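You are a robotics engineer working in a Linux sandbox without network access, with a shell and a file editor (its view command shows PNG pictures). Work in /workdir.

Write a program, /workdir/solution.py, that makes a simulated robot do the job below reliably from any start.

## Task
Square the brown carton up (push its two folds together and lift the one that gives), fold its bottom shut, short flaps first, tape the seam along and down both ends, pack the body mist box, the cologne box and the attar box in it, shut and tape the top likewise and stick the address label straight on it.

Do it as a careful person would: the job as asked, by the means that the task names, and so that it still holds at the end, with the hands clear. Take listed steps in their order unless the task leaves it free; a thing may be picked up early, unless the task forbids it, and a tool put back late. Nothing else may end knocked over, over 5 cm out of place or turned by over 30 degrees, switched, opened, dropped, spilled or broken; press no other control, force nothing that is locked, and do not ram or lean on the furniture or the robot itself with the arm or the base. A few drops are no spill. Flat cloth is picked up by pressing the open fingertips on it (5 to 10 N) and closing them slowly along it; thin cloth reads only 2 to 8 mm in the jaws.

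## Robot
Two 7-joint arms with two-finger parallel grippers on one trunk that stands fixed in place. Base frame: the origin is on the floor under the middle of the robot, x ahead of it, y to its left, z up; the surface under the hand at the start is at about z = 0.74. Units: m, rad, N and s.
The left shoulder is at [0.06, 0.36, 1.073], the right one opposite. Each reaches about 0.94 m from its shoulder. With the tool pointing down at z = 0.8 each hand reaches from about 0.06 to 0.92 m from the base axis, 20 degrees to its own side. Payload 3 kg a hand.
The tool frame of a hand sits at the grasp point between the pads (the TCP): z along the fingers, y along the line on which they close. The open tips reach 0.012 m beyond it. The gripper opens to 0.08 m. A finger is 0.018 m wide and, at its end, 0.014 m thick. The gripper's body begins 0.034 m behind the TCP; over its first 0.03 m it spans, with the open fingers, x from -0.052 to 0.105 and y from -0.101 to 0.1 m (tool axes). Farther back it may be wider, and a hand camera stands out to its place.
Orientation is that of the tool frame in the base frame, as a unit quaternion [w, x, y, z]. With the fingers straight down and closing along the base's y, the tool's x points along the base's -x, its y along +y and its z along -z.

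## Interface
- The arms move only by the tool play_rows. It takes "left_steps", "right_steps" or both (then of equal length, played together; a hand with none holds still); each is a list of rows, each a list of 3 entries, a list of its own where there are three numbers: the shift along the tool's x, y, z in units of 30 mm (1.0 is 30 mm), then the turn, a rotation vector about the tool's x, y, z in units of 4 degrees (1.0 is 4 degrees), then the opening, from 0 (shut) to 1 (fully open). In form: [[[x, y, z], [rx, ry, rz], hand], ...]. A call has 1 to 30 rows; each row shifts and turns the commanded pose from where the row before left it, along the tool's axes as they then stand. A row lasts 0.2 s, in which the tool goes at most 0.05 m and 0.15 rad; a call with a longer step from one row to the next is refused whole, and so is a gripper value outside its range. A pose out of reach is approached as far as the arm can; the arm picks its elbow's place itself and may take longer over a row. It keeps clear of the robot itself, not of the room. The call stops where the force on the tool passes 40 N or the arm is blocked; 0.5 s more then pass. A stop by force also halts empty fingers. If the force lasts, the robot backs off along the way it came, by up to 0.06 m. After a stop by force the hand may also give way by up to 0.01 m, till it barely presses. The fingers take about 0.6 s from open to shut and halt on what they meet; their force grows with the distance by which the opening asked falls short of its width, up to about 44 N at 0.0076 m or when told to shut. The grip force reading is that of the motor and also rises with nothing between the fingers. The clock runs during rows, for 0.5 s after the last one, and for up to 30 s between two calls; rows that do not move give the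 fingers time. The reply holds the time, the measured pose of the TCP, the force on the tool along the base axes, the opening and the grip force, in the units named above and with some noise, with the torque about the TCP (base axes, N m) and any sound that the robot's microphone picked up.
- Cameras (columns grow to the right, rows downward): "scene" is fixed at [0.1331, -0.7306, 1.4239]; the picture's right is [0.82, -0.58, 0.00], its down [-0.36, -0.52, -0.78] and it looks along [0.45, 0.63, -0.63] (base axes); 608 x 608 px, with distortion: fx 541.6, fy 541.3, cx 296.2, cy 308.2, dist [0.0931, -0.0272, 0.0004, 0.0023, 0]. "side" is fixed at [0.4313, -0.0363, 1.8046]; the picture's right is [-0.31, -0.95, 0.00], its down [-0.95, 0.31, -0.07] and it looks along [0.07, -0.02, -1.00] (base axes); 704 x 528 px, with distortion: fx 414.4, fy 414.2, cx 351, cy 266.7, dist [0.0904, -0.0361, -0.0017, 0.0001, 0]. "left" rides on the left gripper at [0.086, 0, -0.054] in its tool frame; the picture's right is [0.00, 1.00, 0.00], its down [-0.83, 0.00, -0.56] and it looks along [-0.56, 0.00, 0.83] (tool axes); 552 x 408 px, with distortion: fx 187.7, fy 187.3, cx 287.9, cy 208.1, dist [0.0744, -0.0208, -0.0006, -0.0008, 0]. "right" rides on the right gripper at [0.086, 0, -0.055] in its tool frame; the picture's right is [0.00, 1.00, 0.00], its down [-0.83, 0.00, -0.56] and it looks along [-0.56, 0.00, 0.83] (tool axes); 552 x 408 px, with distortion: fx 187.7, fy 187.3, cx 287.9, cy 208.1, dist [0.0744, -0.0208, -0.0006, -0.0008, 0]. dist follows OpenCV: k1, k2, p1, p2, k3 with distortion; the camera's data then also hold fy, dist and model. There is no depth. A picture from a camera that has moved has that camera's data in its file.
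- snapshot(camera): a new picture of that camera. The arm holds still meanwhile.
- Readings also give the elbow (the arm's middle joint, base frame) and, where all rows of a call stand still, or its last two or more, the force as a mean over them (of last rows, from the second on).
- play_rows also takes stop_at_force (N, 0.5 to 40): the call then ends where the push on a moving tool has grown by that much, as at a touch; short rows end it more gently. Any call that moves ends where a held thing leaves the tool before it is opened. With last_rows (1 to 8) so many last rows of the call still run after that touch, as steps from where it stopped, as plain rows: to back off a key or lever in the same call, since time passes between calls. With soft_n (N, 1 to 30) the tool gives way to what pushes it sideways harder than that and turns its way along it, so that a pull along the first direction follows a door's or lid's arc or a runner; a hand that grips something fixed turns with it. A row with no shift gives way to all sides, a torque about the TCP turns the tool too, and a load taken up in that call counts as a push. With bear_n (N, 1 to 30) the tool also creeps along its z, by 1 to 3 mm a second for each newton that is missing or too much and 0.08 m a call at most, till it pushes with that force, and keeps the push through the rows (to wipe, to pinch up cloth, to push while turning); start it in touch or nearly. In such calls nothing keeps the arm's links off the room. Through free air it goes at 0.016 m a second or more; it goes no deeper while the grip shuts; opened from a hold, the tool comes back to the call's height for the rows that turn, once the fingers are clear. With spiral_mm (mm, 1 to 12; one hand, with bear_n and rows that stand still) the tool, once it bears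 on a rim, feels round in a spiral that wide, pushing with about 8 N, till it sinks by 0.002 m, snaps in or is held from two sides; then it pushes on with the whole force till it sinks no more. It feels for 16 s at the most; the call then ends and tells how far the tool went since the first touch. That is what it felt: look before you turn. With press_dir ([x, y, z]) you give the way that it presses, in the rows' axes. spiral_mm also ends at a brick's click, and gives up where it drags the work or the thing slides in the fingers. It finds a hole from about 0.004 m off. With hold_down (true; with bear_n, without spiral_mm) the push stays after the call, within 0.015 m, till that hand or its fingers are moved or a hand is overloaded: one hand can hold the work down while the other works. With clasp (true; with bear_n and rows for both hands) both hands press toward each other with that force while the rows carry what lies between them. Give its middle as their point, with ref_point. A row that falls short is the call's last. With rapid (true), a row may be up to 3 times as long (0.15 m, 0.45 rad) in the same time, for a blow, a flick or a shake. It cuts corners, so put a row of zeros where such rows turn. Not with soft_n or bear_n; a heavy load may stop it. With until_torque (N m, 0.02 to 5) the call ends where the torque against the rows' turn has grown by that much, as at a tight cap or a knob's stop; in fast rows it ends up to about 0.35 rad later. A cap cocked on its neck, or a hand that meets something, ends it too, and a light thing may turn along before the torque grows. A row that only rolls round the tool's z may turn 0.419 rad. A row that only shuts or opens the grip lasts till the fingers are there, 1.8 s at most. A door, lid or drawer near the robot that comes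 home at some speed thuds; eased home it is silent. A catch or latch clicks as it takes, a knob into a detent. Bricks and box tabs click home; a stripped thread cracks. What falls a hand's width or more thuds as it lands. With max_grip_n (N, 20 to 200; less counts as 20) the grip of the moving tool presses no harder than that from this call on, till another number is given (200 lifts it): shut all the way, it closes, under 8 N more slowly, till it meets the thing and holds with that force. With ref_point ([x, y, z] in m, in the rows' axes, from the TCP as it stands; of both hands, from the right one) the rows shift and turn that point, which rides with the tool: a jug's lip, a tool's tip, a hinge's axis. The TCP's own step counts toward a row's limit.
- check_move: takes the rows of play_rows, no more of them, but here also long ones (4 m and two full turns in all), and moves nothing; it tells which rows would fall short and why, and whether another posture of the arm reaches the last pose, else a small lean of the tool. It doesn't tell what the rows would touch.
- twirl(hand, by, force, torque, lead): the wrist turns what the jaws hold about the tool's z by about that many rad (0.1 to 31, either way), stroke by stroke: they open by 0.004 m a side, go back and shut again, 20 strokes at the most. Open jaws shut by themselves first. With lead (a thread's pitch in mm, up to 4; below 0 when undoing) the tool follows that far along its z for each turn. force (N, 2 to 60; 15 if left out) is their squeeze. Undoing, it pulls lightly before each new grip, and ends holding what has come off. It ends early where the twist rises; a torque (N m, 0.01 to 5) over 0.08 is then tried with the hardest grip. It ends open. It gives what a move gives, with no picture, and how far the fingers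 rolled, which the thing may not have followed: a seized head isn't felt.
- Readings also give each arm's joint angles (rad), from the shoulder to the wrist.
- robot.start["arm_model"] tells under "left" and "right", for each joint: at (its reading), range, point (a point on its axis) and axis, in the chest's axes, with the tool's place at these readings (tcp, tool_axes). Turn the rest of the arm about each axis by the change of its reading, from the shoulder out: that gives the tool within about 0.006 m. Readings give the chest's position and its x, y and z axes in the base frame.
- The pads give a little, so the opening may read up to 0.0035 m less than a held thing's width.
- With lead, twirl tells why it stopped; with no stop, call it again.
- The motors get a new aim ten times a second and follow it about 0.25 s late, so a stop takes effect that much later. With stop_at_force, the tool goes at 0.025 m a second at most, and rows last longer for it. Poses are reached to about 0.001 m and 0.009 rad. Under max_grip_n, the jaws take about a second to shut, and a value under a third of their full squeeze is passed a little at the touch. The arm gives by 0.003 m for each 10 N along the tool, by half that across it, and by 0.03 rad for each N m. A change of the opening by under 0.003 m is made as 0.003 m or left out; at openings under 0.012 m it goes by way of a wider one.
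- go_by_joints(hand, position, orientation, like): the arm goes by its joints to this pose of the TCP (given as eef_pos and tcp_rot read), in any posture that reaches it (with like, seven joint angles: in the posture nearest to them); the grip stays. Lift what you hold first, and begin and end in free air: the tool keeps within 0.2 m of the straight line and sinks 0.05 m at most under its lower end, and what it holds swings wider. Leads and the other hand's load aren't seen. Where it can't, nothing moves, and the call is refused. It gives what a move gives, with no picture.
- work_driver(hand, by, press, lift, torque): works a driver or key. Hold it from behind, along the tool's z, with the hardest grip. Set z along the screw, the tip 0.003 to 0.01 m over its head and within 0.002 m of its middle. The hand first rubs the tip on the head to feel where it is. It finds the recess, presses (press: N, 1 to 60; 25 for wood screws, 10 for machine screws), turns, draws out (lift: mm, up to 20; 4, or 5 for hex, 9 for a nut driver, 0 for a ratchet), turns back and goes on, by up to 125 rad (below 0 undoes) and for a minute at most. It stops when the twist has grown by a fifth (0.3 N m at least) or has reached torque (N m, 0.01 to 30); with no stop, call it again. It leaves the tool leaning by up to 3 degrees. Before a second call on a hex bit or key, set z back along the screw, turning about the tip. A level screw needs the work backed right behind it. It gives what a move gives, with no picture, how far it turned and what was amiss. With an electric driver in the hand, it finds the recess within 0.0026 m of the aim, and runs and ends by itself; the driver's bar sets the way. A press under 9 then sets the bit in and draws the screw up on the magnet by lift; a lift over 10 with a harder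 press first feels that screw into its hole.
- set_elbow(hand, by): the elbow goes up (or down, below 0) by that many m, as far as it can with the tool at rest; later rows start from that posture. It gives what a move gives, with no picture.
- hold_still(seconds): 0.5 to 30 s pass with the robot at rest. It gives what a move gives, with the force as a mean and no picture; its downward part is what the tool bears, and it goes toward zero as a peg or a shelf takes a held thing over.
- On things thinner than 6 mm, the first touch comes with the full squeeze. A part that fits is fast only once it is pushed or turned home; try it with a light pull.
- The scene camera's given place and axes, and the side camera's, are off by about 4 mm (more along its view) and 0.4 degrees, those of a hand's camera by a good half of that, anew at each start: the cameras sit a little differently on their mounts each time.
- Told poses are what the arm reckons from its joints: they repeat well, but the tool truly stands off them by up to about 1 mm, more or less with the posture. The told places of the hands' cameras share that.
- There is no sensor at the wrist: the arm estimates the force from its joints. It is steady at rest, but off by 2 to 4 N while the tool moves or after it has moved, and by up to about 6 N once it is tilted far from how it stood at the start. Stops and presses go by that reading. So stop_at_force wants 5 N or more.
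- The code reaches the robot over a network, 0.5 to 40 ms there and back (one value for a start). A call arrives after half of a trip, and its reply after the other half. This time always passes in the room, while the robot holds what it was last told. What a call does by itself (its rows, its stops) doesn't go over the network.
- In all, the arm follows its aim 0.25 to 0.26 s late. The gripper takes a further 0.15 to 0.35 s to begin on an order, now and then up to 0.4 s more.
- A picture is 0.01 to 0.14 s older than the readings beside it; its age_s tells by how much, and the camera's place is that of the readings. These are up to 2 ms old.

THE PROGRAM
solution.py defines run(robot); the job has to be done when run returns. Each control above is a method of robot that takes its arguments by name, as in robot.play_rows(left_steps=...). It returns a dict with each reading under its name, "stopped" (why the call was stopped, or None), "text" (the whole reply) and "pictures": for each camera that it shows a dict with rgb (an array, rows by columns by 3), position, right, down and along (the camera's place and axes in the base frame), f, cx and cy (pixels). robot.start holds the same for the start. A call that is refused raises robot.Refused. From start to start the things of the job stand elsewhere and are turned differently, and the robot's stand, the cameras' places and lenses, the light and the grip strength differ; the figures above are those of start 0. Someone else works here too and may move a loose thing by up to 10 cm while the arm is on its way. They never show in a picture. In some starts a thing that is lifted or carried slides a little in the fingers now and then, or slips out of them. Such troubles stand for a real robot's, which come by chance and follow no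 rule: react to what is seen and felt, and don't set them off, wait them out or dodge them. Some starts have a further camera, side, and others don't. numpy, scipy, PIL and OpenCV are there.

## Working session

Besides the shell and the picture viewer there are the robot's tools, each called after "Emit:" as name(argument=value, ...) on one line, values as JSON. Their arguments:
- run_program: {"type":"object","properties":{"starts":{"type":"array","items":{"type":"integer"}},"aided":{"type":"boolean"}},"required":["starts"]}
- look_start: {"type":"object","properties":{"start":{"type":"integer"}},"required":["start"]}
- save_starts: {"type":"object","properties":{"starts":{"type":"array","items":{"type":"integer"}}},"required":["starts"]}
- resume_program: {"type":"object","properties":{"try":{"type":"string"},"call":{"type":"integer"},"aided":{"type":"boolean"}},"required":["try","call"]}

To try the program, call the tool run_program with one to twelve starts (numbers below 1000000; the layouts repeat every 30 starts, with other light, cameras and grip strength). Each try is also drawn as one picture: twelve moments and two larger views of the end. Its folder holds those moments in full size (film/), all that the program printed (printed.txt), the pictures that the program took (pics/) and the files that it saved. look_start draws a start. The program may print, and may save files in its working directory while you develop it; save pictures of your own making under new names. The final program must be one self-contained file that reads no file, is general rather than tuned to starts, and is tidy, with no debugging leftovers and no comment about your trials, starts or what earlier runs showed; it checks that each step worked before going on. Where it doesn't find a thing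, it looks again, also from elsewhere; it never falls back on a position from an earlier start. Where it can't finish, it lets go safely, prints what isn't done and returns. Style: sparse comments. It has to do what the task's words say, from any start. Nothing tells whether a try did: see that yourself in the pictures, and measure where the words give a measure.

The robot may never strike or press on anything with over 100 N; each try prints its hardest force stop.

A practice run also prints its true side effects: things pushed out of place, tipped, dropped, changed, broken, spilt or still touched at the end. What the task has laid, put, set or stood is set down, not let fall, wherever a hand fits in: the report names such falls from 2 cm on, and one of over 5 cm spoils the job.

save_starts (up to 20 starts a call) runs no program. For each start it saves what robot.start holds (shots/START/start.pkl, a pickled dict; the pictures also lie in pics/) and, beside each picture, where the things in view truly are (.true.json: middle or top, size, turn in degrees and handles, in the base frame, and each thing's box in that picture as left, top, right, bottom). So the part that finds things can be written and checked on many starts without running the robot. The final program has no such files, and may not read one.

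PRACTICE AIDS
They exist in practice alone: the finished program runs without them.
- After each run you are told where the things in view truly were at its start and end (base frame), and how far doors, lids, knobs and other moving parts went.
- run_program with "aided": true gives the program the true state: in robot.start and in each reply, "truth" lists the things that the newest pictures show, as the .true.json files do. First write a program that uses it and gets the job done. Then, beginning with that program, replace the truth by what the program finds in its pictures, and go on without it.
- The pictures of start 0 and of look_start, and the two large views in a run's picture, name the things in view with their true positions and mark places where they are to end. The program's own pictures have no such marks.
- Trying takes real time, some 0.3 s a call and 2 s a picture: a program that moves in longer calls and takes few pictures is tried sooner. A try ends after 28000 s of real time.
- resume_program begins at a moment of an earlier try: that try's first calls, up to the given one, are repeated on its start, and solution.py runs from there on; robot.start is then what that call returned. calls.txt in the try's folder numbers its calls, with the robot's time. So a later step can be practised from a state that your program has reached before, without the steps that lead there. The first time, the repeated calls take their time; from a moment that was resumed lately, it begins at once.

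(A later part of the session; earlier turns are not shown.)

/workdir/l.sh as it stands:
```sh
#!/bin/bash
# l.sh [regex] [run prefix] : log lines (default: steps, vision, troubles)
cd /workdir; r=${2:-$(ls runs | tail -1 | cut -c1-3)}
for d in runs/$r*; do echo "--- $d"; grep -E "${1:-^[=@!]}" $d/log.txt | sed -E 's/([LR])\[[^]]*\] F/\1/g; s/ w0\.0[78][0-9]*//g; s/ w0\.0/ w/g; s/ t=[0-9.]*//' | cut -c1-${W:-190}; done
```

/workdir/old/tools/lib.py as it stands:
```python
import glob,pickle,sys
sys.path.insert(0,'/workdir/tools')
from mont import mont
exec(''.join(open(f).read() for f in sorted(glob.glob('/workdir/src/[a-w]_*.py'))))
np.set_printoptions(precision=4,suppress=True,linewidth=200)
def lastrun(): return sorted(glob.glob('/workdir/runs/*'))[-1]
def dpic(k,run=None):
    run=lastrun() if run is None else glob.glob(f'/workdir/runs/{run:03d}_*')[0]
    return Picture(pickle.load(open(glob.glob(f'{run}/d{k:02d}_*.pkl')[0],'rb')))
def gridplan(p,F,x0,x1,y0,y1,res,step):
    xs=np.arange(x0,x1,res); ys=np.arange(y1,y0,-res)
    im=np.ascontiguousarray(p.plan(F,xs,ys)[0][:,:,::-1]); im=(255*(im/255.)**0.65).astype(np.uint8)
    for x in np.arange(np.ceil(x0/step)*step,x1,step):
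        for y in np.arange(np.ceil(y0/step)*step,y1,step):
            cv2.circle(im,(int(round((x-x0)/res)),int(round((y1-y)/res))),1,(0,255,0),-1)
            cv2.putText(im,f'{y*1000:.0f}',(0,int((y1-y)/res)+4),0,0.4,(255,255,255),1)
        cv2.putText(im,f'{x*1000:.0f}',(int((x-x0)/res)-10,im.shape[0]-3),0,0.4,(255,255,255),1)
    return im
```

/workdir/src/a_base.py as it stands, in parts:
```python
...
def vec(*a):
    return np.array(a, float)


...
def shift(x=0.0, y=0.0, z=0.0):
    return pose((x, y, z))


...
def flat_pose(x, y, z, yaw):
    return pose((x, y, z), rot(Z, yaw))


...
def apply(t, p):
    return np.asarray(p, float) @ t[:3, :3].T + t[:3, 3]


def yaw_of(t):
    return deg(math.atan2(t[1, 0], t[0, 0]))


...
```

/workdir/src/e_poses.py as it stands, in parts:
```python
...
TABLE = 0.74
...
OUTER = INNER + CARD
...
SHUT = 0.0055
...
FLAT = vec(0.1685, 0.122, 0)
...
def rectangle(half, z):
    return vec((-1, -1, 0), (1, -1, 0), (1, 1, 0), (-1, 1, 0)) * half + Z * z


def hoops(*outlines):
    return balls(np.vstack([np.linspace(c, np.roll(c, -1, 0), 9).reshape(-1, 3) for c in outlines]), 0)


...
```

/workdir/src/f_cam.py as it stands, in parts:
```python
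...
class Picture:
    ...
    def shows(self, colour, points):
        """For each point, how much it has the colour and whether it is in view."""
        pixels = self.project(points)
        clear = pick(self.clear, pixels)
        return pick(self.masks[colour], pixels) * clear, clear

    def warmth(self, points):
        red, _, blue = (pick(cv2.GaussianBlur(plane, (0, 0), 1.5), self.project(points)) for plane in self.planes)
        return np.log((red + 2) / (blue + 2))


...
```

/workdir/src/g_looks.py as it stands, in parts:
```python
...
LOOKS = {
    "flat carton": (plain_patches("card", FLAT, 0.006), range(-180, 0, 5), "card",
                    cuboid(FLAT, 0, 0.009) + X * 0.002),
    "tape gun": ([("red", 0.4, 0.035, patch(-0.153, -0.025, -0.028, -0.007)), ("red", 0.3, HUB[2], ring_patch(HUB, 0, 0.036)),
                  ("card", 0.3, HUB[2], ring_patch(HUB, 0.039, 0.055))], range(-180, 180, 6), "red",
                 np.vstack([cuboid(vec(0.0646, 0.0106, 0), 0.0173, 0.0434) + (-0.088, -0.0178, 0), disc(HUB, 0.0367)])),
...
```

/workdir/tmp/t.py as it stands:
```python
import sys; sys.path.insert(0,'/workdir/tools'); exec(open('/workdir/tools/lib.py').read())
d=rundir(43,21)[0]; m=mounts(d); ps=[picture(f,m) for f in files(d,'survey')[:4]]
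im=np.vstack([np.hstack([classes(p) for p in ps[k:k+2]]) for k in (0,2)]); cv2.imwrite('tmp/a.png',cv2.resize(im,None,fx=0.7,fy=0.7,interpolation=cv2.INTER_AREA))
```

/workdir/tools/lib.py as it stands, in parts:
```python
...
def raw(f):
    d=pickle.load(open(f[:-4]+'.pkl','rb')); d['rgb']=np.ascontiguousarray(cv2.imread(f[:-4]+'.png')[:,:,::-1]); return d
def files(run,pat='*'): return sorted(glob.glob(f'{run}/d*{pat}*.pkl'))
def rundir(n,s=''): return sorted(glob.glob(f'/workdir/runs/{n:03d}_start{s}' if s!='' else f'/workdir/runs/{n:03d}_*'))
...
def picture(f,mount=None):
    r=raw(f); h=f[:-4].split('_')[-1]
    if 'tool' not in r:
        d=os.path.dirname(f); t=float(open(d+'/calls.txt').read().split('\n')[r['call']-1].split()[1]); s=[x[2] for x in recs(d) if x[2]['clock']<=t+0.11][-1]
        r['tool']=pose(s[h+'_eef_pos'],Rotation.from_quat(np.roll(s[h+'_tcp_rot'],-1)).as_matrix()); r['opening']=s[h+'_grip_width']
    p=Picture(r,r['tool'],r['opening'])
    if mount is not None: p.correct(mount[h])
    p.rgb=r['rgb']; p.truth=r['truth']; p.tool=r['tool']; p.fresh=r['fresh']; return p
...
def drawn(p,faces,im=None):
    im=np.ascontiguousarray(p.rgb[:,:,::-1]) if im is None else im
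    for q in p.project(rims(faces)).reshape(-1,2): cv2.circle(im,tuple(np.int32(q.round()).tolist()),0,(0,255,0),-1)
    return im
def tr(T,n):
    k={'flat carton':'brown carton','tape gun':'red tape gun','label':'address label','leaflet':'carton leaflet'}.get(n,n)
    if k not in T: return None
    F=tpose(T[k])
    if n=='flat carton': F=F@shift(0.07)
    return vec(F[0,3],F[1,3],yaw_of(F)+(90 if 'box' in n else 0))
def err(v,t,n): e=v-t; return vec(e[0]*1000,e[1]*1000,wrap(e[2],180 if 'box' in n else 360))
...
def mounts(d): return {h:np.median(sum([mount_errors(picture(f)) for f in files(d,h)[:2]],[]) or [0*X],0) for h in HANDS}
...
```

```bash
cd /workdir && cat src/c_arms.py src/e_poses.py src/dev.py tools/lib.py
```

```text
# ---------------------------------------------------------------- arms

HIGH = 1.05


class Arms:
    """Turns poses in the base frame into rows and keeps track of what was commanded."""

    def __init__(self, robot):
        self.robot = robot
        self.last = robot.start
        self.chains = {h: Chain(robot.start["arm_model"][h], robot.start["chest position"]) for h in HANDS}
        self.aim = {h: self.measured(h) for h in HANDS}
        self.opening = {h: min(0.08, self.width(h)) for h in HANDS}
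        self.jolted = set()
        self.heard = ""

    def measured(self, hand):
        w, x, y, z = self.last[hand + "_tcp_rot"]
        return pose(self.last[hand + "_eef_pos"], Rotation.from_quat([x, y, z, w]).as_matrix())

    def width(self, hand):
        return self.last[hand + "_grip_width"]

    def force(self, hand):
        return np.array(self.last[hand + "_wrist_force"])

    def joints(self, hand):
        return np.array(self.last[hand + "_joint angles"])

    def play(self, steps, **options):
        """steps: for each hand a list of (pose, opening), one for each row."""
        count = len(next(iter(steps.values())))
        size = math.ceil(count / math.ceil(count / 30))
        self.heard = ""
        for first in range(0, count, size):
            rows = {}
            for hand, path in steps.items():
                at, rows[hand + "_steps"] = self.aim[hand], []
                for t, opening in path[first:first + size]:
                    move = at[:3, :3].T @ (t[:3, 3] - at[:3, 3]) / 0.03
                    spin = np.degrees(turn_between(at, t)) / 4
                    rows[hand + "_steps"].append([move.tolist(), spin.tolist(), min(1.0, float(opening) / 0.08)])
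                    at = t
                self.aim[hand], self.opening[hand] = at, opening
            self.last = self.robot.play_rows(**rows, **options)
            self.heard += " ".join(line for line in self.last["text"].splitlines() if line.startswith("heard"))
            self.check(steps)

    def check(self, hands):
        why = self.last["stopped"]
        astray = any(d > 0.02 or a > 0.15 for d, a in (gap(self.aim[h], self.measured(h)) for h in hands))
        if not why and (astray or "out of reach" in self.last["text"]):
            why = "a pose was out of reach"
        if why:
            self.aim.update({h: self.measured(h) for h in hands})
            self.jolted.update(hands)
            raise Failed(why)

    def move(self, left=None, right=None, speed=0.22, spin=0.7, grip=None, rest=0, **options):
        """Goes through one pose or a list of poses with either hand or both in step."""
        paths = {h: np.reshape(p, (-1, 4, 4)) for h, p in ((L, left), (R, right)) if p is not None}
        opening = {h: self.opening[h] if grip is None else grip for h in paths}
        at = {h: self.aim[h] for h in paths}
        steps = {h: [] for h in paths}
        for k in range(max(map(len, paths.values()))):
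            to = {h: p[min(k, len(p) - 1)] for h, p in paths.items()}
            need = max(max(d / speed, a / spin) for d, a in (gap(at[h], to[h]) for h in paths))
            count = max(1, math.ceil(need / 0.2 - 1e-6))
            for h in paths:
                steps[h] += [(blend(at[h], to[h], (i + 1) / count), opening[h]) for i in range(count)]
            at = to
        for h in paths:
            steps[h] += steps[h][-1:] * rest
        self.play(steps, **options)

    def both(self, pairs, **options):
        self.move(*np.swapaxes(np.reshape(pairs, (-1, 2, 4, 4)), 0, 1), **options)

    def feel(self, force, **goals):
        """Goes slowly and stops at a touch of that force. True if it did."""
        try:
            self.move(**goals, speed=0.024, stop_at_force=force)
        except Failed:
            return True
        return False

    def swing(self, hand, goal):
        """A straight way to the goal that turns the wrist the way round that keeps it within its range."""
        at, chain = self.aim[hand], self.chains[hand]
        start = lean_and_yaw(at, 0)
        end = lean_and_yaw(goal, start[2])
        ways = [[pose(at[:3, 3] + (goal[:3, 3] - at[:3, 3]) * f, leaning(*(start + (e - start) * f)))
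                 for f in np.linspace(0, 1, 9)] for e in (end, end - Z * math.copysign(360, end[2] - start[2]))]
        twists = np.unwrap(chain.postures(ways)[0][:, 6].reshape(2, -1))
        twists = twists[:, -1] - twists[:, 0] + self.joints(hand)[6]
        return ways[np.abs(twists - EASY[6]).argmin()]

    def travel(self, left=None, right=None, speed=0.22, spin=0.7, **options):
        """Goes through free air."""
        ways = {h: self.swing(h, goal) for h, goal in ((L, left), (R, right)) if goal is not None}
        ways = {h: [way[0], *self.chains[h].uncramped(way[1:])] for h, way in ways.items()}
        need = max(max(d / speed, a / spin) for way in ways.values() for d, a in map(gap, way, way[1:]))
        stages = np.linspace(0, 8, math.ceil(8 * need / 0.2 + 1e-3) + 1)[1:] - 1e-9
        self.move(**{h: [blend(way[int(s)], way[int(s) + 1], s % 1) for s in stages] for h, way in ways.items()},
                  speed=speed * 1.02, spin=spin * 1.02, **options)
        for hand in self.jolted & set(ways):
            self.aim[hand] = self.measured(hand)
            self.jolted.remove(hand)
        for hand in ways:
            self.unwind(hand)

    def rise(self, *hands, level=HIGH):
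        low = {h: above(self.aim[h], level - self.aim[h][2, 3]) for h in hands if self.aim[h][2, 3] < level - 0.01}
        if low:
            self.move(**{h: self.chains[h].uncramped([blend(self.aim[h], t, 0.5), t]) for h, t in low.items()}, speed=0.18)

    def reach(self, left=None, right=None, level=HIGH, **options):
        """Goes up, across and down to the poses, slowly at the end."""
        goals = {h: t for h, t in ((L, left), (R, right)) if t is not None}
        self.rise(*goals, level=level)
        self.travel(**{h: above(t, max(0, level - t[2, 3])) for h, t in goals.items()}, **options)
        drop = max(level - t[2, 3] for t in goals.values())
        if drop > 0:
            heights = [z for z in (0.035, 0.02, 0.01) if z < drop] + [0]
            self.move(**{h: [blend(t, self.aim[h], z / drop) for z in heights] for h, t in goals.items()}, speed=0.15)

    def rest(self, *hands):
        other = [self.aim[h][1, 3] for h in HANDS if h not in hands]
        self.reach(**{h: pose((0.48, SIDE[h] * (0.33 + max(SIDE[h] * y for y in [0] + other)), 1.1), down(-45 * SIDE[h]))
                      for h in hands})
        for hand in hands:
            self.unwind(hand, freely=True)

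    def grip(self, hands, opening, force=200):
        self.move(**{h: self.aim[h] for h in hands}, grip=opening, rest=5, max_grip_n=force)

    def press(self, starts, towards, force, give, reach=0.012, first=0.0):
        """From poses just clear of a thing, the hands go on until each pushes with that force. Returns how far.

        give is how far a hand yields for each newton; the first step is `first` longer.
        """
        self.move(**starts, speed=0.05, rest=2)
        idle = {h: self.force(h) for h in starts}
        depth = {h: first + 0.6 * force * give for h in starts}
        for _ in range(10):
            self.move(**{h: pose(towards[h] * depth[h]) @ starts[h] for h in starts}, speed=0.015, rest=2)
            missing = {h: force - (idle[h] - self.force(h)) @ towards[h] for h in starts}
            if all(-0.5 * force < m < 0.2 * force for m in missing.values()):
                break
            depth = {h: depth[h] + 0.8 * missing[h] * give for h in starts}
            if max(depth.values()) > first + force * give + reach:
                raise Failed("a hand met nothing where it was to press")
        return depth

    def unwind(self, hand, freely=False):
        """Brings a twisted arm back to its comfortable posture; unless freely, in steps that hardly move the hand."""
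        t, chain, now = self.aim[hand], self.chains[hand], self.joints(hand)
        easy = chain.postures(t)[0][0]
        count = round(np.abs(easy - now).max() / 0.5)
        if not count:
            return
        way, margins = chain.postures([t] * (count + 1), np.linspace(now, easy, count + 1))
        if np.abs(np.diff(way, axis=0)).max() > 0.9 or margins[1:].min() < 0:
            way = [now, easy] if freely else []
        x, y, z, w = Rotation.from_matrix(t[:3, :3]).as_quat()
        for joints in way[1:]:
            try:
                self.last = self.robot.go_by_joints(hand=hand, position=t[:3, 3].tolist(), orientation=[w, x, y, z],
                                                    like=joints.tolist())
            except self.robot.Refused:
                return
            self.check([hand])


# ---------------------------------------------------------------- the things, and how the hands meet them
# The standing carton's frame has x along the seam, toward where the tape ends, and lies at the height of its rim.
# A pair holds the left and the right hand's pose.

TABLE = 0.74
CARD, FLAP = 0.0035, 0.0705
INNER = vec(0.1, 0.07, 0)
OUTER = INNER + CARD
SIDES = -X, X, -Y, Y
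UPENDED, UPRIGHT = TABLE + 0.168, TABLE + 0.1
SHUT = 0.0055
TIP = 0.012
FLAT = vec(0.1685, 0.122, 0)
BOX = vec(0.05, 0.026, 0.018)
LABEL = vec(0.038, 0.04, 0)
FEEDER = 0.075
HUB = vec(0.0356, 0.0093, 0.054)
ROLLER = vec(0.1363, -0.0485, 0.029)
GUN_GRIP = pose((-0.04, -0.0175, 0.029), down(0))
GUN_SHAPE = np.vstack([balls(np.linspace((-0.14, -0.0175, 0.029), (-0.03, -0.0175, 0.029), 6), 0.017),
                       balls([HUB + (0.03 * cos(a), 0.03 * sin(a), -0.025) for a in range(0, 360, 45)], 0.032),
                       balls(np.linspace((0.02, -0.04, 0.029), (0.13, -0.04, 0.029), 4), 0.029)])
BOX_SHAPE = balls(grid([-0.032, 0, 0.032], [-0.008, 0.008], [0.018]), 0.021)
LABEL_GRIP = pose((0.032, -0.031, FEEDER), axes((-cos(38), 0, -sin(38)), -Y))


def rectangle(half, z):
    return vec((-1, -1, 0), (1, -1, 0), (1, 1, 0), (-1, 1, 0)) * half + Z * z


def hoops(*outlines):
    return balls(np.vstack([np.linspace(c, np.roll(c, -1, 0), 9).reshape(-1, 3) for c in outlines]), 0)


def carton_shape(rim):
    return hoops(*(rectangle(OUTER, z) for z in (TABLE - rim + 0.02, TABLE - rim + 0.07, FLAP)))


def on_flap(out, angle, along, off=0.0):
    """A point on the flap at the side `out`, folded in by that angle, `off` its inner face."""
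    hinge = out * INNER + Z * CARD * abs(out[1])
    return hinge + (Z * cos(angle) - out * sin(angle)) * along + (out * cos(angle) + Z * sin(angle)) * off


def tips_at(point, out, tilt):
    """The hand leans toward `out` by tilt, with its camera on that side."""
    return pose(point, axes(-Z * cos(tilt) - out * sin(tilt), out * cos(tilt) - Z * sin(tilt))) @ shift(z=-TIP)


def corners_at(point, out, tilt):
    """The leading corners of both fingertips at a point."""
    return tips_at(point, out, tilt) @ shift(0.009 if tilt <= 90 else -0.009)


def dragging(height):
    return vec(*(tips_at(out * 0.095 + Z * height, out, 0) for out in (-X, X)))


def at_folds(gap_width):
    return vec(corners_at(vec(-0.166 - gap_width, 0, 0.0035), -X, 8), corners_at(vec(0.165 + gap_width, 0, 0.0068), X, 16))


def lifting_fold(angle):
    return vec(at_folds(0)[0], corners_at(vec(0.03 + 0.135 * cos(angle), 0, 0.004 + 0.14 * sin(angle)), X, 20))


def between_folds(angle, tilts=(90, 90), gap_width=0.0):
    """The hands at the two folds of the carton, which is open by that angle, in the frame of the line between them."""
    half = math.hypot(0.1 + 0.07 * cos(angle), 0.07 * sin(angle)) + gap_width
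    return vec(*(corners_at(out * half, out, tilt) for out, tilt in zip((-X, X), tilts)))


def pushing(inside, height, tilt=0):
    """The back of one finger of each open hand on a short flap, the other finger outside the wall."""
    hand = turn(X, -tilt) @ pose(Z * TIP, axes(-Z, -Y))
    return vec(*(pose(out * (INNER[0] - inside + 0.056) + (0, -0.03 * sin(tilt), height + 0.009 * sin(tilt))) @ hand
                 for out in (-X, X)))


def pinching(height):
    return vec(*(tips_at(vec(0.05, 0.072, 0) * s + Z * (0.044 + height), X * s, 15) for s in (-1, 1)))


def on_edge(out, angle):
    return tips_at(on_flap(out, angle, FLAP, CARD), out, np.interp(angle, (-30, 0, 56, 90), (50, 45, 42, 27)) + 5 * out[1])


def splaying(axis, angle):
    tilt = np.interp(angle, (-100, -50, 16), (-10, 0, 30 if axis[1] else 10))
    return vec(*(tips_at(on_flap(out, angle, 0.058, -0.009 * abs(cos(angle + tilt))), out, tilt) for out in (-axis, axis)))


def raising(angle):
    return vec(*(corners_at(on_flap(out, angle, FLAP, CARD) - Z * 0.014, out, tilt) for out, tilt in ((-Y, 0), (Y, 22))))


def clasping(gap_width, tilt):
    """The open fingers astride two opposite upright edges, in the frame of the line between them."""
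    return vec(*(corners_at(out * (0.1106 + gap_width) + Z * math.copysign(0.009, 90 - tilt), out, tilt) for out in (-X, X)))


def rolling(along, height, facing, slope, depth=0.0):
    """The hand with the gun, whose roller is pressed `depth` into a point of the seam's plane."""
    centre = vec(along, 0, SHUT + height) + vec(cos(facing), 0, sin(facing)) * (depth - 0.0155)
    return pose(centre, axes(Y, vec(cos(slope), 0, sin(slope)))) @ pose(-ROLLER) @ GUN_GRIP


def box_grip(offset=0.036, roll=0, pitch=0):
    return shift(offset, 0, 0.034) @ turn(X, roll) @ turn(Y, pitch) @ pose(r=axes(-Z, X))


def box_in(along, roll, pitch, floor):
    """A box lies across the carton with one end just over the floor: the hand does not fit in any deeper."""
    box = pose(r=Rotation.from_rotvec(np.radians([-pitch, roll, 0])).as_matrix() @ rot(Z, -90))
    corner = min(rectangle(BOX, 0), key=lambda c: apply(box, c)[2])
    low, hand = apply(box, corner), box @ box_grip()
    return shift(along + corner[1] - low[0], -0.028 - hand[1, 3], TABLE - UPRIGHT + floor - low[2]) @ hand


def labelling(height, back=0.0):
    return pose((0.031, -0.005, SHUT + height), axes((0, -cos(18), -sin(18)), X)) @ shift(z=-0.07 - back)


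FOLD_LINE = shift(z=-0.0455) @ turn(Z, 38) @ turn(X, -90)
OVERBEND = 134
ON_SHORT_FLAPS = pose((0, -0.035, 0.0075), axes(-Z, -Y))
ON_SEAM = pose((0.03, 0, SHUT + 0.0023), axes(-Z, X - Y)) @ turn(Y, -15) @ shift(z=-TIP)
BESIDE_SEAM = tips_at(vec(0, -0.053, SHUT + 0.005), -Y, 36)
ON_LABEL = tips_at(vec(0, 0.013, SHUT + 0.004), -Y, 25)
BOX_PLACES = box_in(0.063, -18, 21, 0.008), box_in(-0.063, 18, 21, 0.008), box_in(0, 0, 25, 0.007)
# The roller's way: along the seam, height over the top, the direction in which it presses, the gun's slope.
UP_FIRST_END = [(-0.1035, height, 0, -65) for height in (-0.054, -0.04, -0.024, -0.007)]
ONTO_SEAM = [(-0.0955, 0, -90, -72), (-0.08, 0, -90, -76), (-0.06, 0, -90, -80)]
ALONG_SEAM = [(along, 0, -90, slope) for along, slope in ((-0.025, -92), (0.01, -103), (0.045, -115), (0.075, -127), (0.099, -138))]
DOWN_SECOND_END = [(0.1035, height, -180, -142) for height in (-0.009, -0.03, -0.052)]
ROUND_FIRST_EDGE = [(-0.1035, -0.004, -20, -66, -0.003), (-0.1035, -0.001, -45, -68, 0), (-0.1, 0, -75, -70, 0.004),
                    (*ONTO_SEAM[0], 0.004)]
ROUND_SECOND_EDGE = [(0.1035, 0, -100, -140, 0), (0.1035, 0, -140, -142, 0.003), (0.1035, -0.003, -180, -142, 0.006),
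                     (*DOWN_SECOND_END[0], 0.005)]
CUTTING = [(0.1035, -0.052, -180, slope) for slope in range(-136, -119, 3)]


# ---- DEV
import time as _time, pickle as _pickle, sys as _sys, traceback as _tb, zlib as _z, base64 as _b64
np.set_printoptions(precision=4, suppress=True, linewidth=200)
_LOG = open("log.txt", "w"); _REC = open("rec.pkl", "wb"); _T0 = _time.time()
_RESUME = None; _UPTO = 99; _STRICT = False; _FAILS = 4; _PEEK = ()
def log(*a):
    print(*a, file=_LOG); _LOG.flush()
def _where(n=2):
    f = _sys._getframe(); out = []
    while f:
        if isinstance(f.f_locals.get('self'), (Job, Roller, Scene)) and f.f_code.co_name not in ('attempt', 'shoot') and f.f_code.co_name[0] not in '_<': out.append(f.f_code.co_name)
        f = f.f_back
    return '.'.join(out[:n])
class Spy:
    def __init__(s, robot):
        s._r = robot; s.start = robot.start; s.Refused = robot.Refused; s.n = s.fails = 0; s.truth = {}; s.fresh = set(); s.seen = {}; s.k = 0; s.last = robot.start; s.take(robot.start); s.brief(); s.tag = ''
    def take(s, r):
        if r.get("truth"):
            s.fresh = set()
            for t in r["truth"]:
                n = t["name"].replace("brown carton ", ""); s.truth[n] = t; s.fresh.add(n)
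    def __getattr__(s, name):
        f = getattr(s._r, name)
        def g(**kw):
            s.n += 1
            try: r = f(**kw)
            except s.Refused as e:
                log(f"!#{s.n} {name} REFUSED {e}"); raise
            s.take(r)
            if "clock" in r:
                s.last = r; w = _where()
                _pickle.dump((name, kw, {**{k: v for k, v in r.items() if k != "pictures"}, 'call': s.n, 'where': w}), _REC); _REC.flush()
                extra = [l[:140] for l in r["text"].split("\n") if not l.startswith(("left_", "right_", "chest", "clock", "left joints", "right joints", "stops so far"))]
                hs = [h for h in (L, R) if h + "_steps" in kw or kw.get("hand") == h] or [L, R]
                bad = any(not e.startswith('heard') or 'thud' in e for e in extra)
                log(f"{'!' * bad}#{s.n} {w}{'/J' * (name == 'go_by_joints')} t={r['clock']}", *[f"{h[0].upper()}{r[h+'_eef_pos']} F{np.round(r[h+'_wrist_force']).astype(int).tolist()} w{r[h+'_grip_width']}".replace(", ", ",") for h in hs], *extra, s.brief())
            return r
        return g
    def brief(s):
        out = []
        for n in sorted(s.fresh, key=lambda n: n.split()[1:2] + [n]):
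            t = s.truth[n]
            if "now" in t: k, x, v = "".join(w[0] for w in n.split()[:2]), vec(t['now'] / 2.5), f"{t['now']:.0f}"
            else:
                c = t.get('centre', t.get('top')); k = n.replace("brown ", "").replace("red tape ", "").replace("address ", "")[:6]
                x = vec(*np.array(c) / 0.0015, t.get('yaw', 0) / 1.5, t.get('tilt', 0) / 1.5); v = f"{np.round(np.array(c) * 1000).astype(int).tolist()}y{t.get('yaw'):.0f}t{t.get('tilt')}".replace(" ", "")
            if k in ("bw", "lw", "inside"):
                if k == "inside" or "right wall" in s.fresh: continue
                a = t['now'] if k == 'lw' else 180 - t['now']; k, x, v = "rw", vec(a / 2.5), f"{a:.0f}"
            if n in ("label feeder", "carton leaflet"): k = n[-6:]
            if k not in s.seen: s.seen[k] = x
            if np.abs(s.seen[k] - x).max() > 1: out.append(f"{k}={v}"); s.seen[k] = x
        return "| " + " ".join(out) if out else ""
    def snapshot(s, camera, tag=None):
        r = s.__getattr__("snapshot")(camera=camera); p = dict(r["pictures"][camera]); s.k += 1; tag = tag or _where()
        name = f"d{s.k:03d}_{tag}_{camera}"
        cv2.imwrite(name + ".png", p.pop("rgb")[:, :, ::-1]); p["truth"] = dict(s.truth); p["fresh"] = set(s.fresh); p["call"] = s.n
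        if camera in HANDS: p['tool'] = s.job.arms.measured(camera); p['opening'] = s.job.arms.width(camera); sc = s.job.scene; p['belief'] = (sc.carton, sc.skew, sc.flaps.copy(), dict(sc.places))
        _pickle.dump(p, open(name + ".pkl", "wb")); log("pic", s.k, tag, camera, s.brief())
        return r
def _true(T, n):
    k = {'flat carton': 'brown carton', 'tape gun': 'red tape gun', 'label': 'address label', 'leaflet': 'carton leaflet'}.get(n, n)
    if k not in T: return None
    F = flat_pose(*T[k]['centre'], T[k]['yaw'] + 90 * ('box' in n))
    return F @ shift(0.07) if n == 'flat carton' else F
def _fmt(K): return f'({K[0,3]:.3f},{K[1,3]:.3f},{yaw_of(K):.0f})'
def _err(K, T): return '' if T is None else f' err {(K[0,3]-T[0,3])*1000:.0f},{(K[1,3]-T[1,3])*1000:.0f},{wrap(yaw_of(K)-yaw_of(T),180):.1f}'
_see, _see_carton, _fit, _spot = Scene.see, Scene.see_carton, fit, spot; _Q = []
def fit(*a):
    r = _fit(*a); _Q.append(f'{r[1]:.2f}'); return r
def spot(*a):
    r = _spot(*a); _Q.append(f's{r[1]:.2f}'); return r
def _see2(self, name, *a, **k):
    _Q.clear(); r = _see(self, name, *a, **k)
    log('@see', name, *_Q, _fmt(self.places[name]) + _err(self.places[name], _true(self.arms.robot.truth, name)) if r else 'NOT SEEN'); return r
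def _see_carton2(self, *a, **k):
    _Q.clear(); r = _see_carton(self, *a, **k); t = self.arms.robot.truth.get('brown carton')
    log('@carton', self.arms.robot.k, *_Q, _fmt(self.carton) + _err(self.carton, t and flat_pose(*t['centre'], t['yaw']) @ shift(-0.07 * sin(self.arms.robot.truth['right wall']['now'] - 90), math.copysign(0.0717, t['centre'][2] - 0.83))) + f' skew {self.skew:.0f} {self.flaps.round().astype(int).tolist()}' if r else 'NOT SEEN'); return r
Scene.see, Scene.see_carton = _see2, _see_carton2
def _watch(n):
    f = getattr(Scene, n)
    def g(self, *a):
        _Q.clear(); r = f(self, *a); log('@' + n, self.arms.robot.k, *a, *_Q[-2:], r); return r
    setattr(Scene, n, g)
for _n in 'still_there', 'is_taped', 'is_packed', 'is_labelled', 'holds_label': _watch(_n)
_let_go = Job.let_go
def _let_go2(self):
    e = _sys.exc_info()[1]
    log('!FAILED', str(e)[:70], *[f.name for f in _tb.extract_tb(e.__traceback__) if f.name not in ('attempt', 'need', 'play', 'check', 'move')]); self.arms.robot.snapshot('scene', 'fail')
    self.arms.robot.fails += 1
    if _STRICT or self.arms.robot.fails > _FAILS: raise KeyError(e)
    _let_go(self)
Job.let_go = _let_go2
def run(robot):
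    spy = Spy(robot); first = 0
    if _RESUME:
        st = _pickle.loads(_z.decompress(_b64.b64decode(_RESUME))); spy.start = st['start']; first = st['k']; spy.n = st['n']; spy.truth = st['truth']; spy.seen = st['seen']
    job = spy.job = Job(spy)
    if _RESUME:
        job.__dict__.update(st['job']); job.scene.__dict__.update(st['scene']); job.arms.__dict__.update(st['arms'])
    strip = lambda r: {k: v for k, v in r.items() if k not in ('pictures', 'truth')}
    for k, (name, step) in list(enumerate(job.steps()))[first:_UPTO]:
        job.arms.last = strip(job.arms.last); but = lambda o, *n: {a: b for a, b in o.__dict__.items() if a not in n}
        open(f'state{k:02d}.z', 'wb').write(_z.compress(_pickle.dumps(dict(k=k, n=spy.n, start=strip(spy.start), truth=spy.truth, seen=spy.seen, job=but(job, 'arms', 'scene'), scene=but(job.scene, 'arms'), arms=but(job.arms, 'robot', 'chains')))))
        log(f'== {k} {name} call {spy.n} real {_time.time() - _T0:.0f}', *([s[0] + _fmt(v) for s, v in job.stands.items()] if k == 1 else []))
        try: job.attempt(step)
        except (Failed, KeyError, robot.Refused) as e:
            print('Stopped at', k, name, str(e)[:100]); log('!STOP', k, repr(e)[:100]); return
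        except Exception:
            log('!CRASH', _tb.format_exc()); raise
        if k in _PEEK: spy.snapshot('scene', f'after{k}')
    job.arms.rest(*HANDS); log('== done real', round(_time.time() - _T0))
import glob,pickle,sys,time,os
sys.path.insert(0,'/workdir/tools')
from mont import mont
exec(''.join(open(f).read() for f in sorted(glob.glob('/workdir/src/[a-w]_*.py'))))
np.set_printoptions(precision=4,suppress=True,linewidth=200)
def lastrun(): return sorted(glob.glob('/workdir/runs/*'))[-1]
def raw(f):
    d=pickle.load(open(f[:-4]+'.pkl','rb')); d['rgb']=np.ascontiguousarray(cv2.imread(f[:-4]+'.png')[:,:,::-1]); return d
def files(run,pat='*'): return sorted(glob.glob(f'{run}/d*{pat}*.pkl'))
def rundir(n,s=''): return sorted(glob.glob(f'/workdir/runs/{n:03d}_start{s}' if s!='' else f'/workdir/runs/{n:03d}_*'))
def tpose(t): return flat_pose(*t.get('centre',t.get('top')),t['yaw'])
SURV=sorted([d for n in (34,35,36) for d in rundir(n)],key=lambda d:int(d.split('start')[1]))
def gridplan(p,F,x0,x1,y0,y1,res,step):
    xs=np.arange(x0,x1,res); ys=np.arange(y1,y0,-res)
    im=np.ascontiguousarray(p.plan(F,xs,ys)[0][:,:,::-1]); im=(255*(im/255.)**0.65).astype(np.uint8)
    for x in np.arange(np.ceil(x0/step)*step,x1,step):
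        for y in np.arange(np.ceil(y0/step)*step,y1,step):
            cv2.circle(im,(int(round((x-x0)/res)),int(round((y1-y)/res))),1,(0,255,0),-1)
            cv2.putText(im,f'{y*1000:.0f}',(0,int((y1-y)/res)+4),0,0.4,(255,255,255),1)
        cv2.putText(im,f'{x*1000:.0f}',(int((x-x0)/res)-10,im.shape[0]-3),0,0.4,(255,255,255),1)
    return im
def recs(d):
    f=open(d+'/rec.pkl','rb'); out=[]
    try:
        while 1: out.append(pickle.load(f))
    except EOFError: return out
def picture(f,mount=None):
    r=raw(f); h=f[:-4].split('_')[-1]
    if 'tool' not in r:
        d=os.path.dirname(f); t=float(open(d+'/calls.txt').read().split('\n')[r['call']-1].split()[1]); s=[x[2] for x in recs(d) if x[2]['clock']<=t+0.11][-1]
        r['tool']=pose(s[h+'_eef_pos'],Rotation.from_quat(np.roll(s[h+'_tcp_rot'],-1)).as_matrix()); r['opening']=s[h+'_grip_width']
    p=Picture(r,r['tool'],r['opening'])
    if mount is not None: p.correct(mount[h])
    p.rgb=r['rgb']; p.truth=r['truth']; p.tool=r['tool']; p.fresh=r['fresh']; return p
def classes(p):
    im=np.zeros(p.rgb.shape,np.uint8)
    for k,c in dict(table=(90,60,30),card=(60,130,190),tape=(0,255,0),crimson=(160,0,255),red=(0,0,255),yellow=(0,255,255),navy=(255,60,60),white=(255,255,255),black=(110,110,110)).items(): im[p.masks[k]>0.5]=c
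    im[p.clear<0.5]//=3; return im
def drawn(p,faces,im=None):
    im=np.ascontiguousarray(p.rgb[:,:,::-1]) if im is None else im
    for q in p.project(rims(faces)).reshape(-1,2): cv2.circle(im,tuple(np.int32(q.round()).tolist()),0,(0,255,0),-1)
    return im
def tr(T,n):
    k={'flat carton':'brown carton','tape gun':'red tape gun','label':'address label','leaflet':'carton leaflet'}.get(n,n)
    if k not in T: return None
    F=tpose(T[k])
    if n=='flat carton': F=F@shift(0.07)
    return vec(F[0,3],F[1,3],yaw_of(F)+(90 if 'box' in n else 0))
def err(v,t,n): e=v-t; return vec(e[0]*1000,e[1]*1000,wrap(e[2],180 if 'box' in n else 360))
def camerr(p,v):
    C=pose(p.at,p.axes); return C@inv(pose(v[:3],Rotation.from_rotvec(np.radians(v[3:6])).as_matrix()))@inv(C)
def mounts(d): return {h:np.median(sum([mount_errors(picture(f)) for f in files(d,h)[:2]],[]) or [0*X],0) for h in HANDS}
def ktrue(T):
    t=T['brown carton']; up=t['centre'][2]<0.83; sk=(T['right wall']['now']-90); K=flat_pose(*t['centre'][:2],UPRIGHT if up else UPENDED,t['yaw'])@shift(-0.07*sin(sk),(0.00175+0.07*cos(sk))*(-1 if up else 1)); sk*=-1 if up else 1
    e='top' if up else 'bottom'; g=lambda n:[v['now'] for k,v in T.items() if k.startswith(n) and e in k][0]
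    return K,sk,[g('left'),g('right'),*((g('back'),g('front')) if up else (g('front'),g('back')))]
def meas(r,h): return pose(r[h+'_eef_pos'],Rotation.from_quat(np.roll(r[h+'_tcp_rot'],-1)).as_matrix())
def state(d,k):
    import zlib; return pickle.loads(zlib.decompress(open(f'{d}/state{k:02d}.z','rb').read()))
def track(d):
    k=int(sorted(glob.glob(d+'/state*.z'))[0][-4:-2]); aim=dict(state(d,k)['arms']['aim'])
    for name,kw,r in recs(d):
        for h in HANDS:
            for m,s,_ in kw.get(h+'_steps',[]): aim[h]=aim[h]@pose(np.array(m)*0.03,Rotation.from_rotvec(np.radians(s)*4).as_matrix())
            if r['stopped'] and h+'_steps' in kw: aim[h]=meas(r,h)
        yield r,dict(aim),kw

def unfold(p,K,res=0.0008):
    """end wall, top, end wall in a row"""
    u=np.arange(-0.2035,0.2035,res); v=np.arange(0.08,-0.08,-res); U,V=np.meshgrid(u,v)
    P=np.stack([np.clip(U,-0.1035,0.1035),V,SHUT+0.0015-np.maximum(0,np.abs(U)-0.1035)],-1); q=p.project(apply(K,P)).astype(np.float32)
    im=cv2.remap(np.ascontiguousarray(p.rgb[:,:,::-1]),q[...,0],q[...,1],cv2.INTER_CUBIC); c=apply(inv(K),p.at)
    im[(np.abs(U)>0.1035)&(np.sign(U)*c[0]<0.11)]=0; return im
```

```bash
cd /workdir && cat v.sh py.sh; ./py.sh <<'E'
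ims=[]
for s in (14,21):
    d=rundir(44,s)[0]; m=mounts(d)
    fs=[f for f in files(d,'still_there.squeeze')][:2]
    for f in fs:
        p=picture(f,m); b=raw(f)['belief'][3]['flat carton']
        ims.append(drawn(p,apply(b,LOOKS['flat carton'][3])))
        print(f,err(vec(*b[:2,3],yaw_of(b)),tr(p.truth,'flat carton'),'x'))
cv2.imwrite('tmp/a.png',np.vstack([np.hstack(ims[:2]),np.hstack(ims[2:])]))
E
W=200 ./l.sh '^[=@!]' 044_start24 | head -50
```

```text
#!/bin/bash
# v.sh cols scale [glob] : montage of latest run's debug pictures
cd /workdir; d=$(ls -d runs/* | tail -1); echo $d; rm -f tmp/a.png; python3 tools/mont.py tmp/a.png $1 $2 $(ls $d/${3:-d*}.png)
#!/bin/bash
# py.sh < script : runs with tools/lib loaded
cd /workdir; rm -f tmp/a.png; (echo "import sys; sys.path.insert(0,'/workdir/tools'); exec(open('/workdir/tools/lib.py').read())"; cat) > tmp/t.py; python3 tmp/t.py
--- runs/044_start24
== 0 finding the things call 0 real 0
@see tape gun s0.85 0.94 (0.488,-0.636,22) err -1,1,0.0
@see label s0.89 0.98 (0.605,-0.087,-70) err -1,1,-0.2
@see leaflet s0.88 0.90 (0.871,-0.299,-100)
@see flat carton s0.90 0.93 (0.413,-0.253,-104) err -1,0,0.2
@see body mist box s0.56 0.70 0.81 0.72 0.77 (0.973,-0.695,-100) err 619,-730,-38.2
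@see cologne box s0.54 0.97 0.25 0.97 0.00 (0.567,0.084,64) err -2,0,0.7
@see attar box s0.63 0.86 0.87 0.85 0.24 (0.357,0.158,25) err -2,-1,-0.4
== 1 squaring the carton up call 6 real 70 b(0.442,-0.020,-144) e(0.442,0.010,-144) t(0.468,0.040,-160) p(0.472,0.070,-144) t(0.442,0.070,-76)
@see flat carton s0.92 0.80 (0.412,-0.252,-104) err -2,1,0.2
@see cologne box s0.67 0.99 0.09 0.10 0.42 (0.570,0.085,63) err 1,1,-0.0
@still_there 8 cologne box left 1.00 True
@see attar box s0.74 0.72 0.74 0.12 0.37 (0.358,0.159,25) err -1,-0,0.3
@still_there 10 attar box left 0.97 True
@see cologne box s0.69 1.00 0.13 0.38 0.35 (0.820,0.311,-90) err 0,1,0.2
@still_there 12 cologne box left 1.00 True
@see cologne box s0.70 1.00 0.10 0.94 0.41 (0.820,0.312,-90) err 0,1,0.4
@still_there 14 cologne box left 1.00 True
!#74 put.park L[2,0,0] w509 stopped in row 5 (left hand): the force on the tool changed by as much as was asked; the commanded pose now lies on the row's line, as far a | cologn=[821,311,758]y-180t0
@see cologne box s0.70 0.99 0.10 0.81 0.38 (0.820,0.314,-89) err 0,2,0.5
@still_there 16 cologne box left 0.81 True
@see cologne box s0.69 0.99 0.12 0.32 0.28 (0.821,0.313,-90) err 0,1,0.0
@still_there 18 cologne box left 1.00 True
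@see flat carton s0.90 0.87 (0.400,-0.250,-90) err -3,-0,0.9
@see cologne box s0.70 0.99 0.10 0.93 0.41 (0.820,0.312,-90) err 0,1,-0.1
@still_there 22 cologne box left 1.00 True
@see cologne box s0.70 0.99 0.12 0.88 0.42 (0.820,0.313,-90) err -1,1,0.0
@still_there 24 cologne box left 1.00 True
!#152 put.park L[1,1,0] w509 stopped in row 5 (left hand): the force on the tool changed by as much as was asked; the commanded pose now lies on the row's line, as far a | cologn=[821,311,758]y180t0
@see cologne box s0.70 0.97 0.31 0.91 0.32 (0.820,0.313,-90) err -0,1,0.1
@still_there 26 cologne box left 1.00 True
!#168 put.park L[2,0,0] w509 stopped in row 5 (left hand): the force on the tool changed by as much as was asked; the commanded pose now lies on the row's line, as far a | cologn=[821,312,758]y0t0
@see cologne box s0.70 0.99 0.15 0.94 0.38 (0.821,0.312,-90) err 1,1,0.3
@still_there 28 cologne box left 0.99 True
@see cologne box s0.70 1.00 0.12 0.29 0.39 (0.821,0.313,-90) err 1,1,-0.0
@still_there 30 cologne box left 1.00 True
!#196 carry.put L[1,0,-1] w11 stopped in row 1 (left hand): the held thing left the tool; the commanded pose is now the measured one 
!FAILED stopped in row 1 (left hand): the held thing left the tool; the comman park put carry reach rise
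@see cologne box s0.49 0.99 0.70 0.80 0.22 (0.817,0.313,-90) err -3,1,0.2
@see cologne box s0.70 0.98 0.11 0.91 0.33 (0.820,0.313,-90) err 0,1,0.1
@still_there 37 cologne box left 1.00 True
@see cologne box s0.69 0.99 0.11 0.45 0.37 (0.820,0.311,-90) err 0,1,0.3
@still_there 39 cologne box left 1.00 True
@see flat carton s0.90 0.85 (0.400,-0.250,-90) err -3,-0,0.9
@still_there 43 flat carton left right 0.20 False
!FAILED the flat carton was not where it had been erect squeeze
@see flat carton s0.90 0.86 (0.400,-0.250,-90) err -3,-0,0.8
@see cologne box s0.69 1.00 0.11 0.92 0.36 (0.821,0.312,-90) err -0,1,0.8
@still_there 48 cologne box left 1.00 TrueTraceback (most recent call last):
  File "/workdir/tmp/t.py", line 10, in <module>
    cv2.imwrite('tmp/a.png',np.vstack([np.hstack(ims[:2]),np.hstack(ims[2:])]))
                                       ~~~~~~~~~^^^^^^^^^
    return _nx.concatenate(arrs, 1, dtype=dtype, casting=casting)
           ~~~~~~~~~~~~~~~^^^^^^^^^^^^^^^^^^^^^^^^^^^^^^^^^^^^^^^
ValueError: need at least one array to concatenate
```

View /workdir/tmp/a.png

```text
The path /workdir/tmp/a.png does not exist. Please provide a valid path.
```

```bash
cd /workdir && ls runs/044_start14 | grep png | tr '\n' ' '; ./py.sh <<'E'
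ims=[]
for s in (14,21):
    d=rundir(44,s)[0]; m=mounts(d)
    fs=[f for f in files(d,'still_there') if 'right' in f][:1]
    k=int(os.path.basename(fs[0])[1:4]); fs=glob.glob(f'{d}/d{k-1:03d}*.pkl')+fs
    for f in fs:
        p=picture(f,m); b=raw(f)['belief'][3]['flat carton']
        ims.append(drawn(p,apply(b,LOOKS['flat carton'][3])))
        print(f,err(vec(*b[:2,3],yaw_of(b)),tr(p.truth,'flat carton'),'x'))
cv2.imwrite('tmp/a.png',np.vstack([np.hstack(ims[:2]),np.hstack(ims[2:])]))
d=rundir(44,24)[0]; m=mounts(d)
ps=[picture(f,m) for f in files(d,'survey')[:4]]
ims=[drawn(p,apply(flat_pose(0.973,-0.695,TABLE,-100),LOOKS['attar box'][3])) for p in ps]
cv2.imwrite('tmp/b.png',np.vstack([np.hstack(ims[:2]),np.hstack(ims[2:])]))
E
```

```text
d001_survey.look_left.png d002_survey.look_right.png d003_survey.look_left.png d004_survey.look_right.png d005_hover.look_at_flat_left.png d006_hover.look_at_flat_right.png d007_hover.take_left.png d008_still_there.g_left.png d009_hover.take_left.png d010_still_there.g_left.png d011_hover.take_left.png d012_still_there.g_left.png d013_hover.look_at_flat_left.png d014_hover.look_at_flat_right.png d015_still_there.g_left.png d016_still_there.g_right.png d017_fail_scene.png d018_hover.look_at_flat_left.png d019_hover.look_at_flat_right.png d020_still_there.g_left.png d021_still_there.g_right.png d022_fail_scene.png d023_hover.look_at_flat_left.png d024_hover.look_at_flat_right.png d025_still_there.g_left.png d026_still_there.g_right.png d027_fail_scene.png d028_hover.look_at_flat_left.png d029_hover.look_at_flat_right.png d030_still_there.g_left.png d031_still_there.g_right.png d032_fail_scene.png film.png /workdir/runs/044_start14/d015_still_there.g_left.pkl [-1.5702 -1.3745  0.2938]
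/workdir/runs/044_start14/d016_still_there.g_right.pkl [-1.5702 -1.3745  0.2938]
/workdir/runs/044_start21/d018_still_there.g_left.pkl [-0.3     0.139   1.0715]
/workdir/runs/044_start21/d019_still_there.g_right.pkl [-0.3     0.139   1.0715]
```

View /workdir/tmp/a.png

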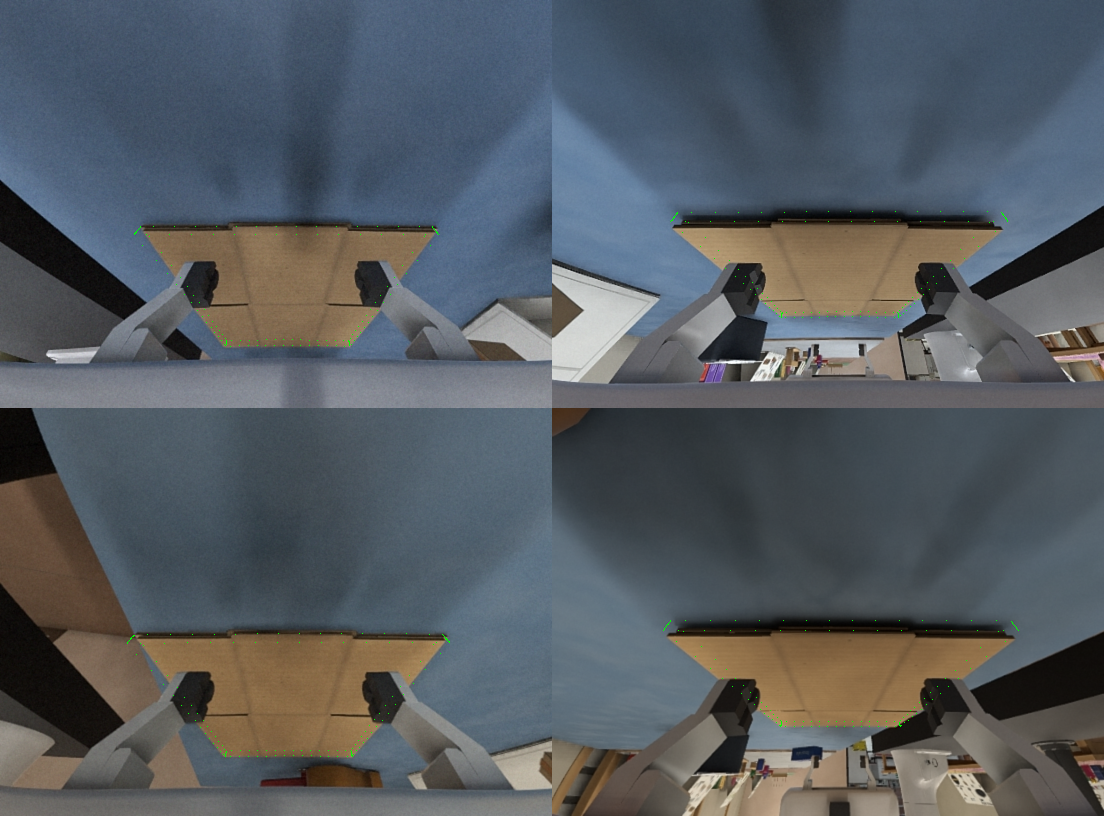

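View /workdir/tmp/b.png

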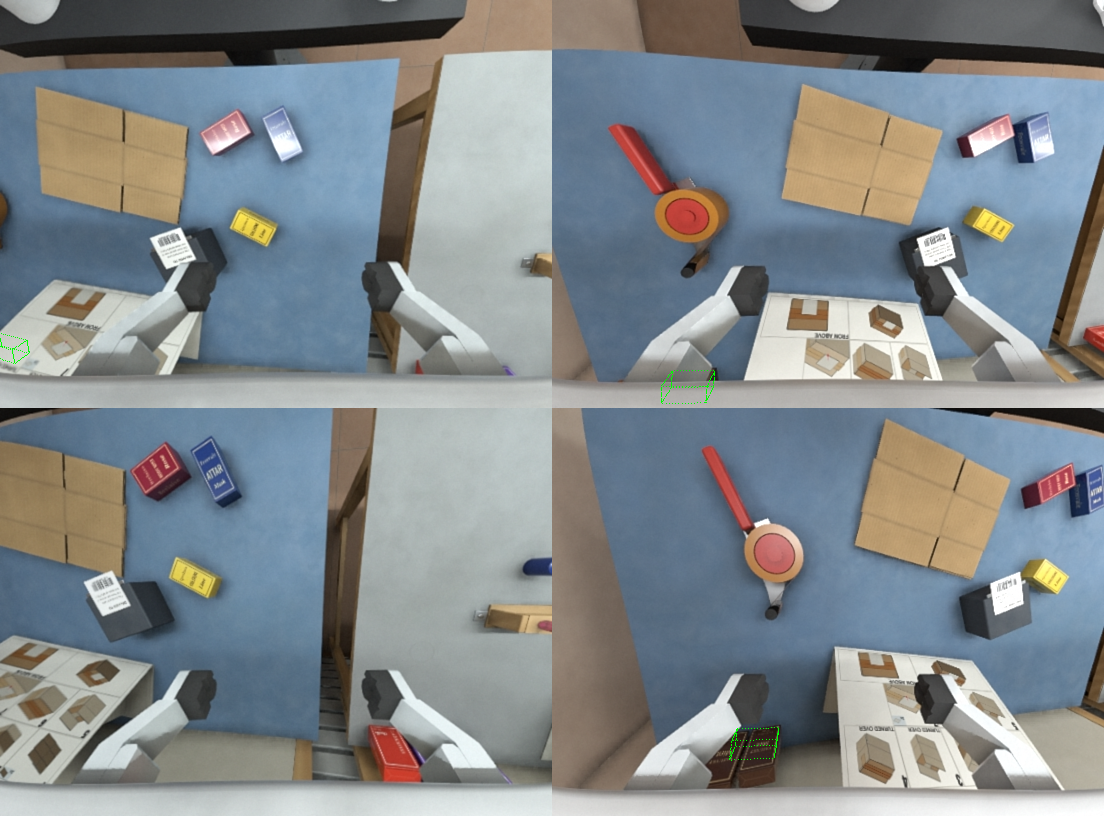

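```bash
cd /workdir && ./py.sh <<'E'
for d in rundir(44):
    m=mounts(d)
    fs=[f for f in files(d,'still_there') if 'right' in f][:1]
    k=int(os.path.basename(fs[0])[1:4]); fs=glob.glob(f'{d}/d{k-1:03d}*.pkl')+fs
    ps=[picture(f,m) for f in fs]; b=raw(fs[0])['belief'][3]['flat carton']
    out=[]
    for off in (0,0),(0.015,0),(-0.015,0),(0,0.015),(0.025,0),(-0.025,0),(0,0.025),(0,-0.05):
        rim=apply(b@shift(*off),hoops(rectangle(FLAT-0.008,0.009))[:,:3])
        has,clear=np.sum([p.shows('card',rim) for p in ps],0); out.append(has.sum()/clear.sum())
    print(d[-2:],np.round(out,2))
print('tape')
for d in rundir(43)+rundir(42)+rundir(41):
    fs=files(d,'see_tape')
    if not fs: continue
    m=mounts(d) if len(files(d,'survey')) else {L:0*X,R:0*X}
    for f in fs:
        p=picture(f,m); K=raw(f)['belief'][0]; end=-1 if 'left' in f else 1
        half = vec(*((along, 0, SHUT) for along in (0.015, 0.05, 0.085)), *((OUTER[0], 0, z) for z in (-0.015, -0.03,-0.045,-0.07,-0.085)))
        w=p.warmth(apply(K, half[:, None] * (end, 1, 1) + np.outer((-0.04, -0.008, 0, 0.008, 0.04), Y)))
        print(d[-11:],os.path.basename(f)[:4],end,(np.median(w[..., 1:4], -1) - w[..., ::4].mean(-1)).round(2))
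E
```

```text
14 [0.65 0.5  0.54 0.58 0.55 0.42 0.58 0.61]
20 [0.83 0.64 0.7  0.6  0.62 0.59 0.64 0.64]
21 [0.81 0.63 0.72 0.63 0.68 0.62 0.65 0.65]
22 [0.72 0.61 0.57 0.59 0.65 0.46 0.62 0.63]
23 [0.73 0.51 0.64 0.59 0.51 0.54 0.61 0.65]
24 [0.64 0.49 0.53 0.57 0.5  0.5  0.59 0.62]
28 [0.73 0.56 0.64 0.6  0.59 0.53 0.64 0.67]
t7 [0.65 0.47 0.54 0.57 0.46 0.47 0.6  0.6 ]
tape
043_start23 d021 -1 [ 0.36  0.69  0.71  0.43  0.37  0.37  0.   -0.  ]
043_start23 d022 1 [0.71 0.78 0.75 0.52 0.49 0.49 0.01 0.01]
043_start24 d021 -1 [ 0.59  0.66  0.65  0.37  0.42  0.48 -0.    0.  ]
043_start24 d022 1 [0.73 0.73 0.69 0.53 0.5  0.52 0.   0.  ]
043_start27 d021 -1 [0.6  0.71 0.69 0.43 0.4  0.42 0.01 0.01]
043_start27 d022 1 [ 0.69  0.75  0.73  0.69  0.63  0.6  -0.01  0.  ]
```

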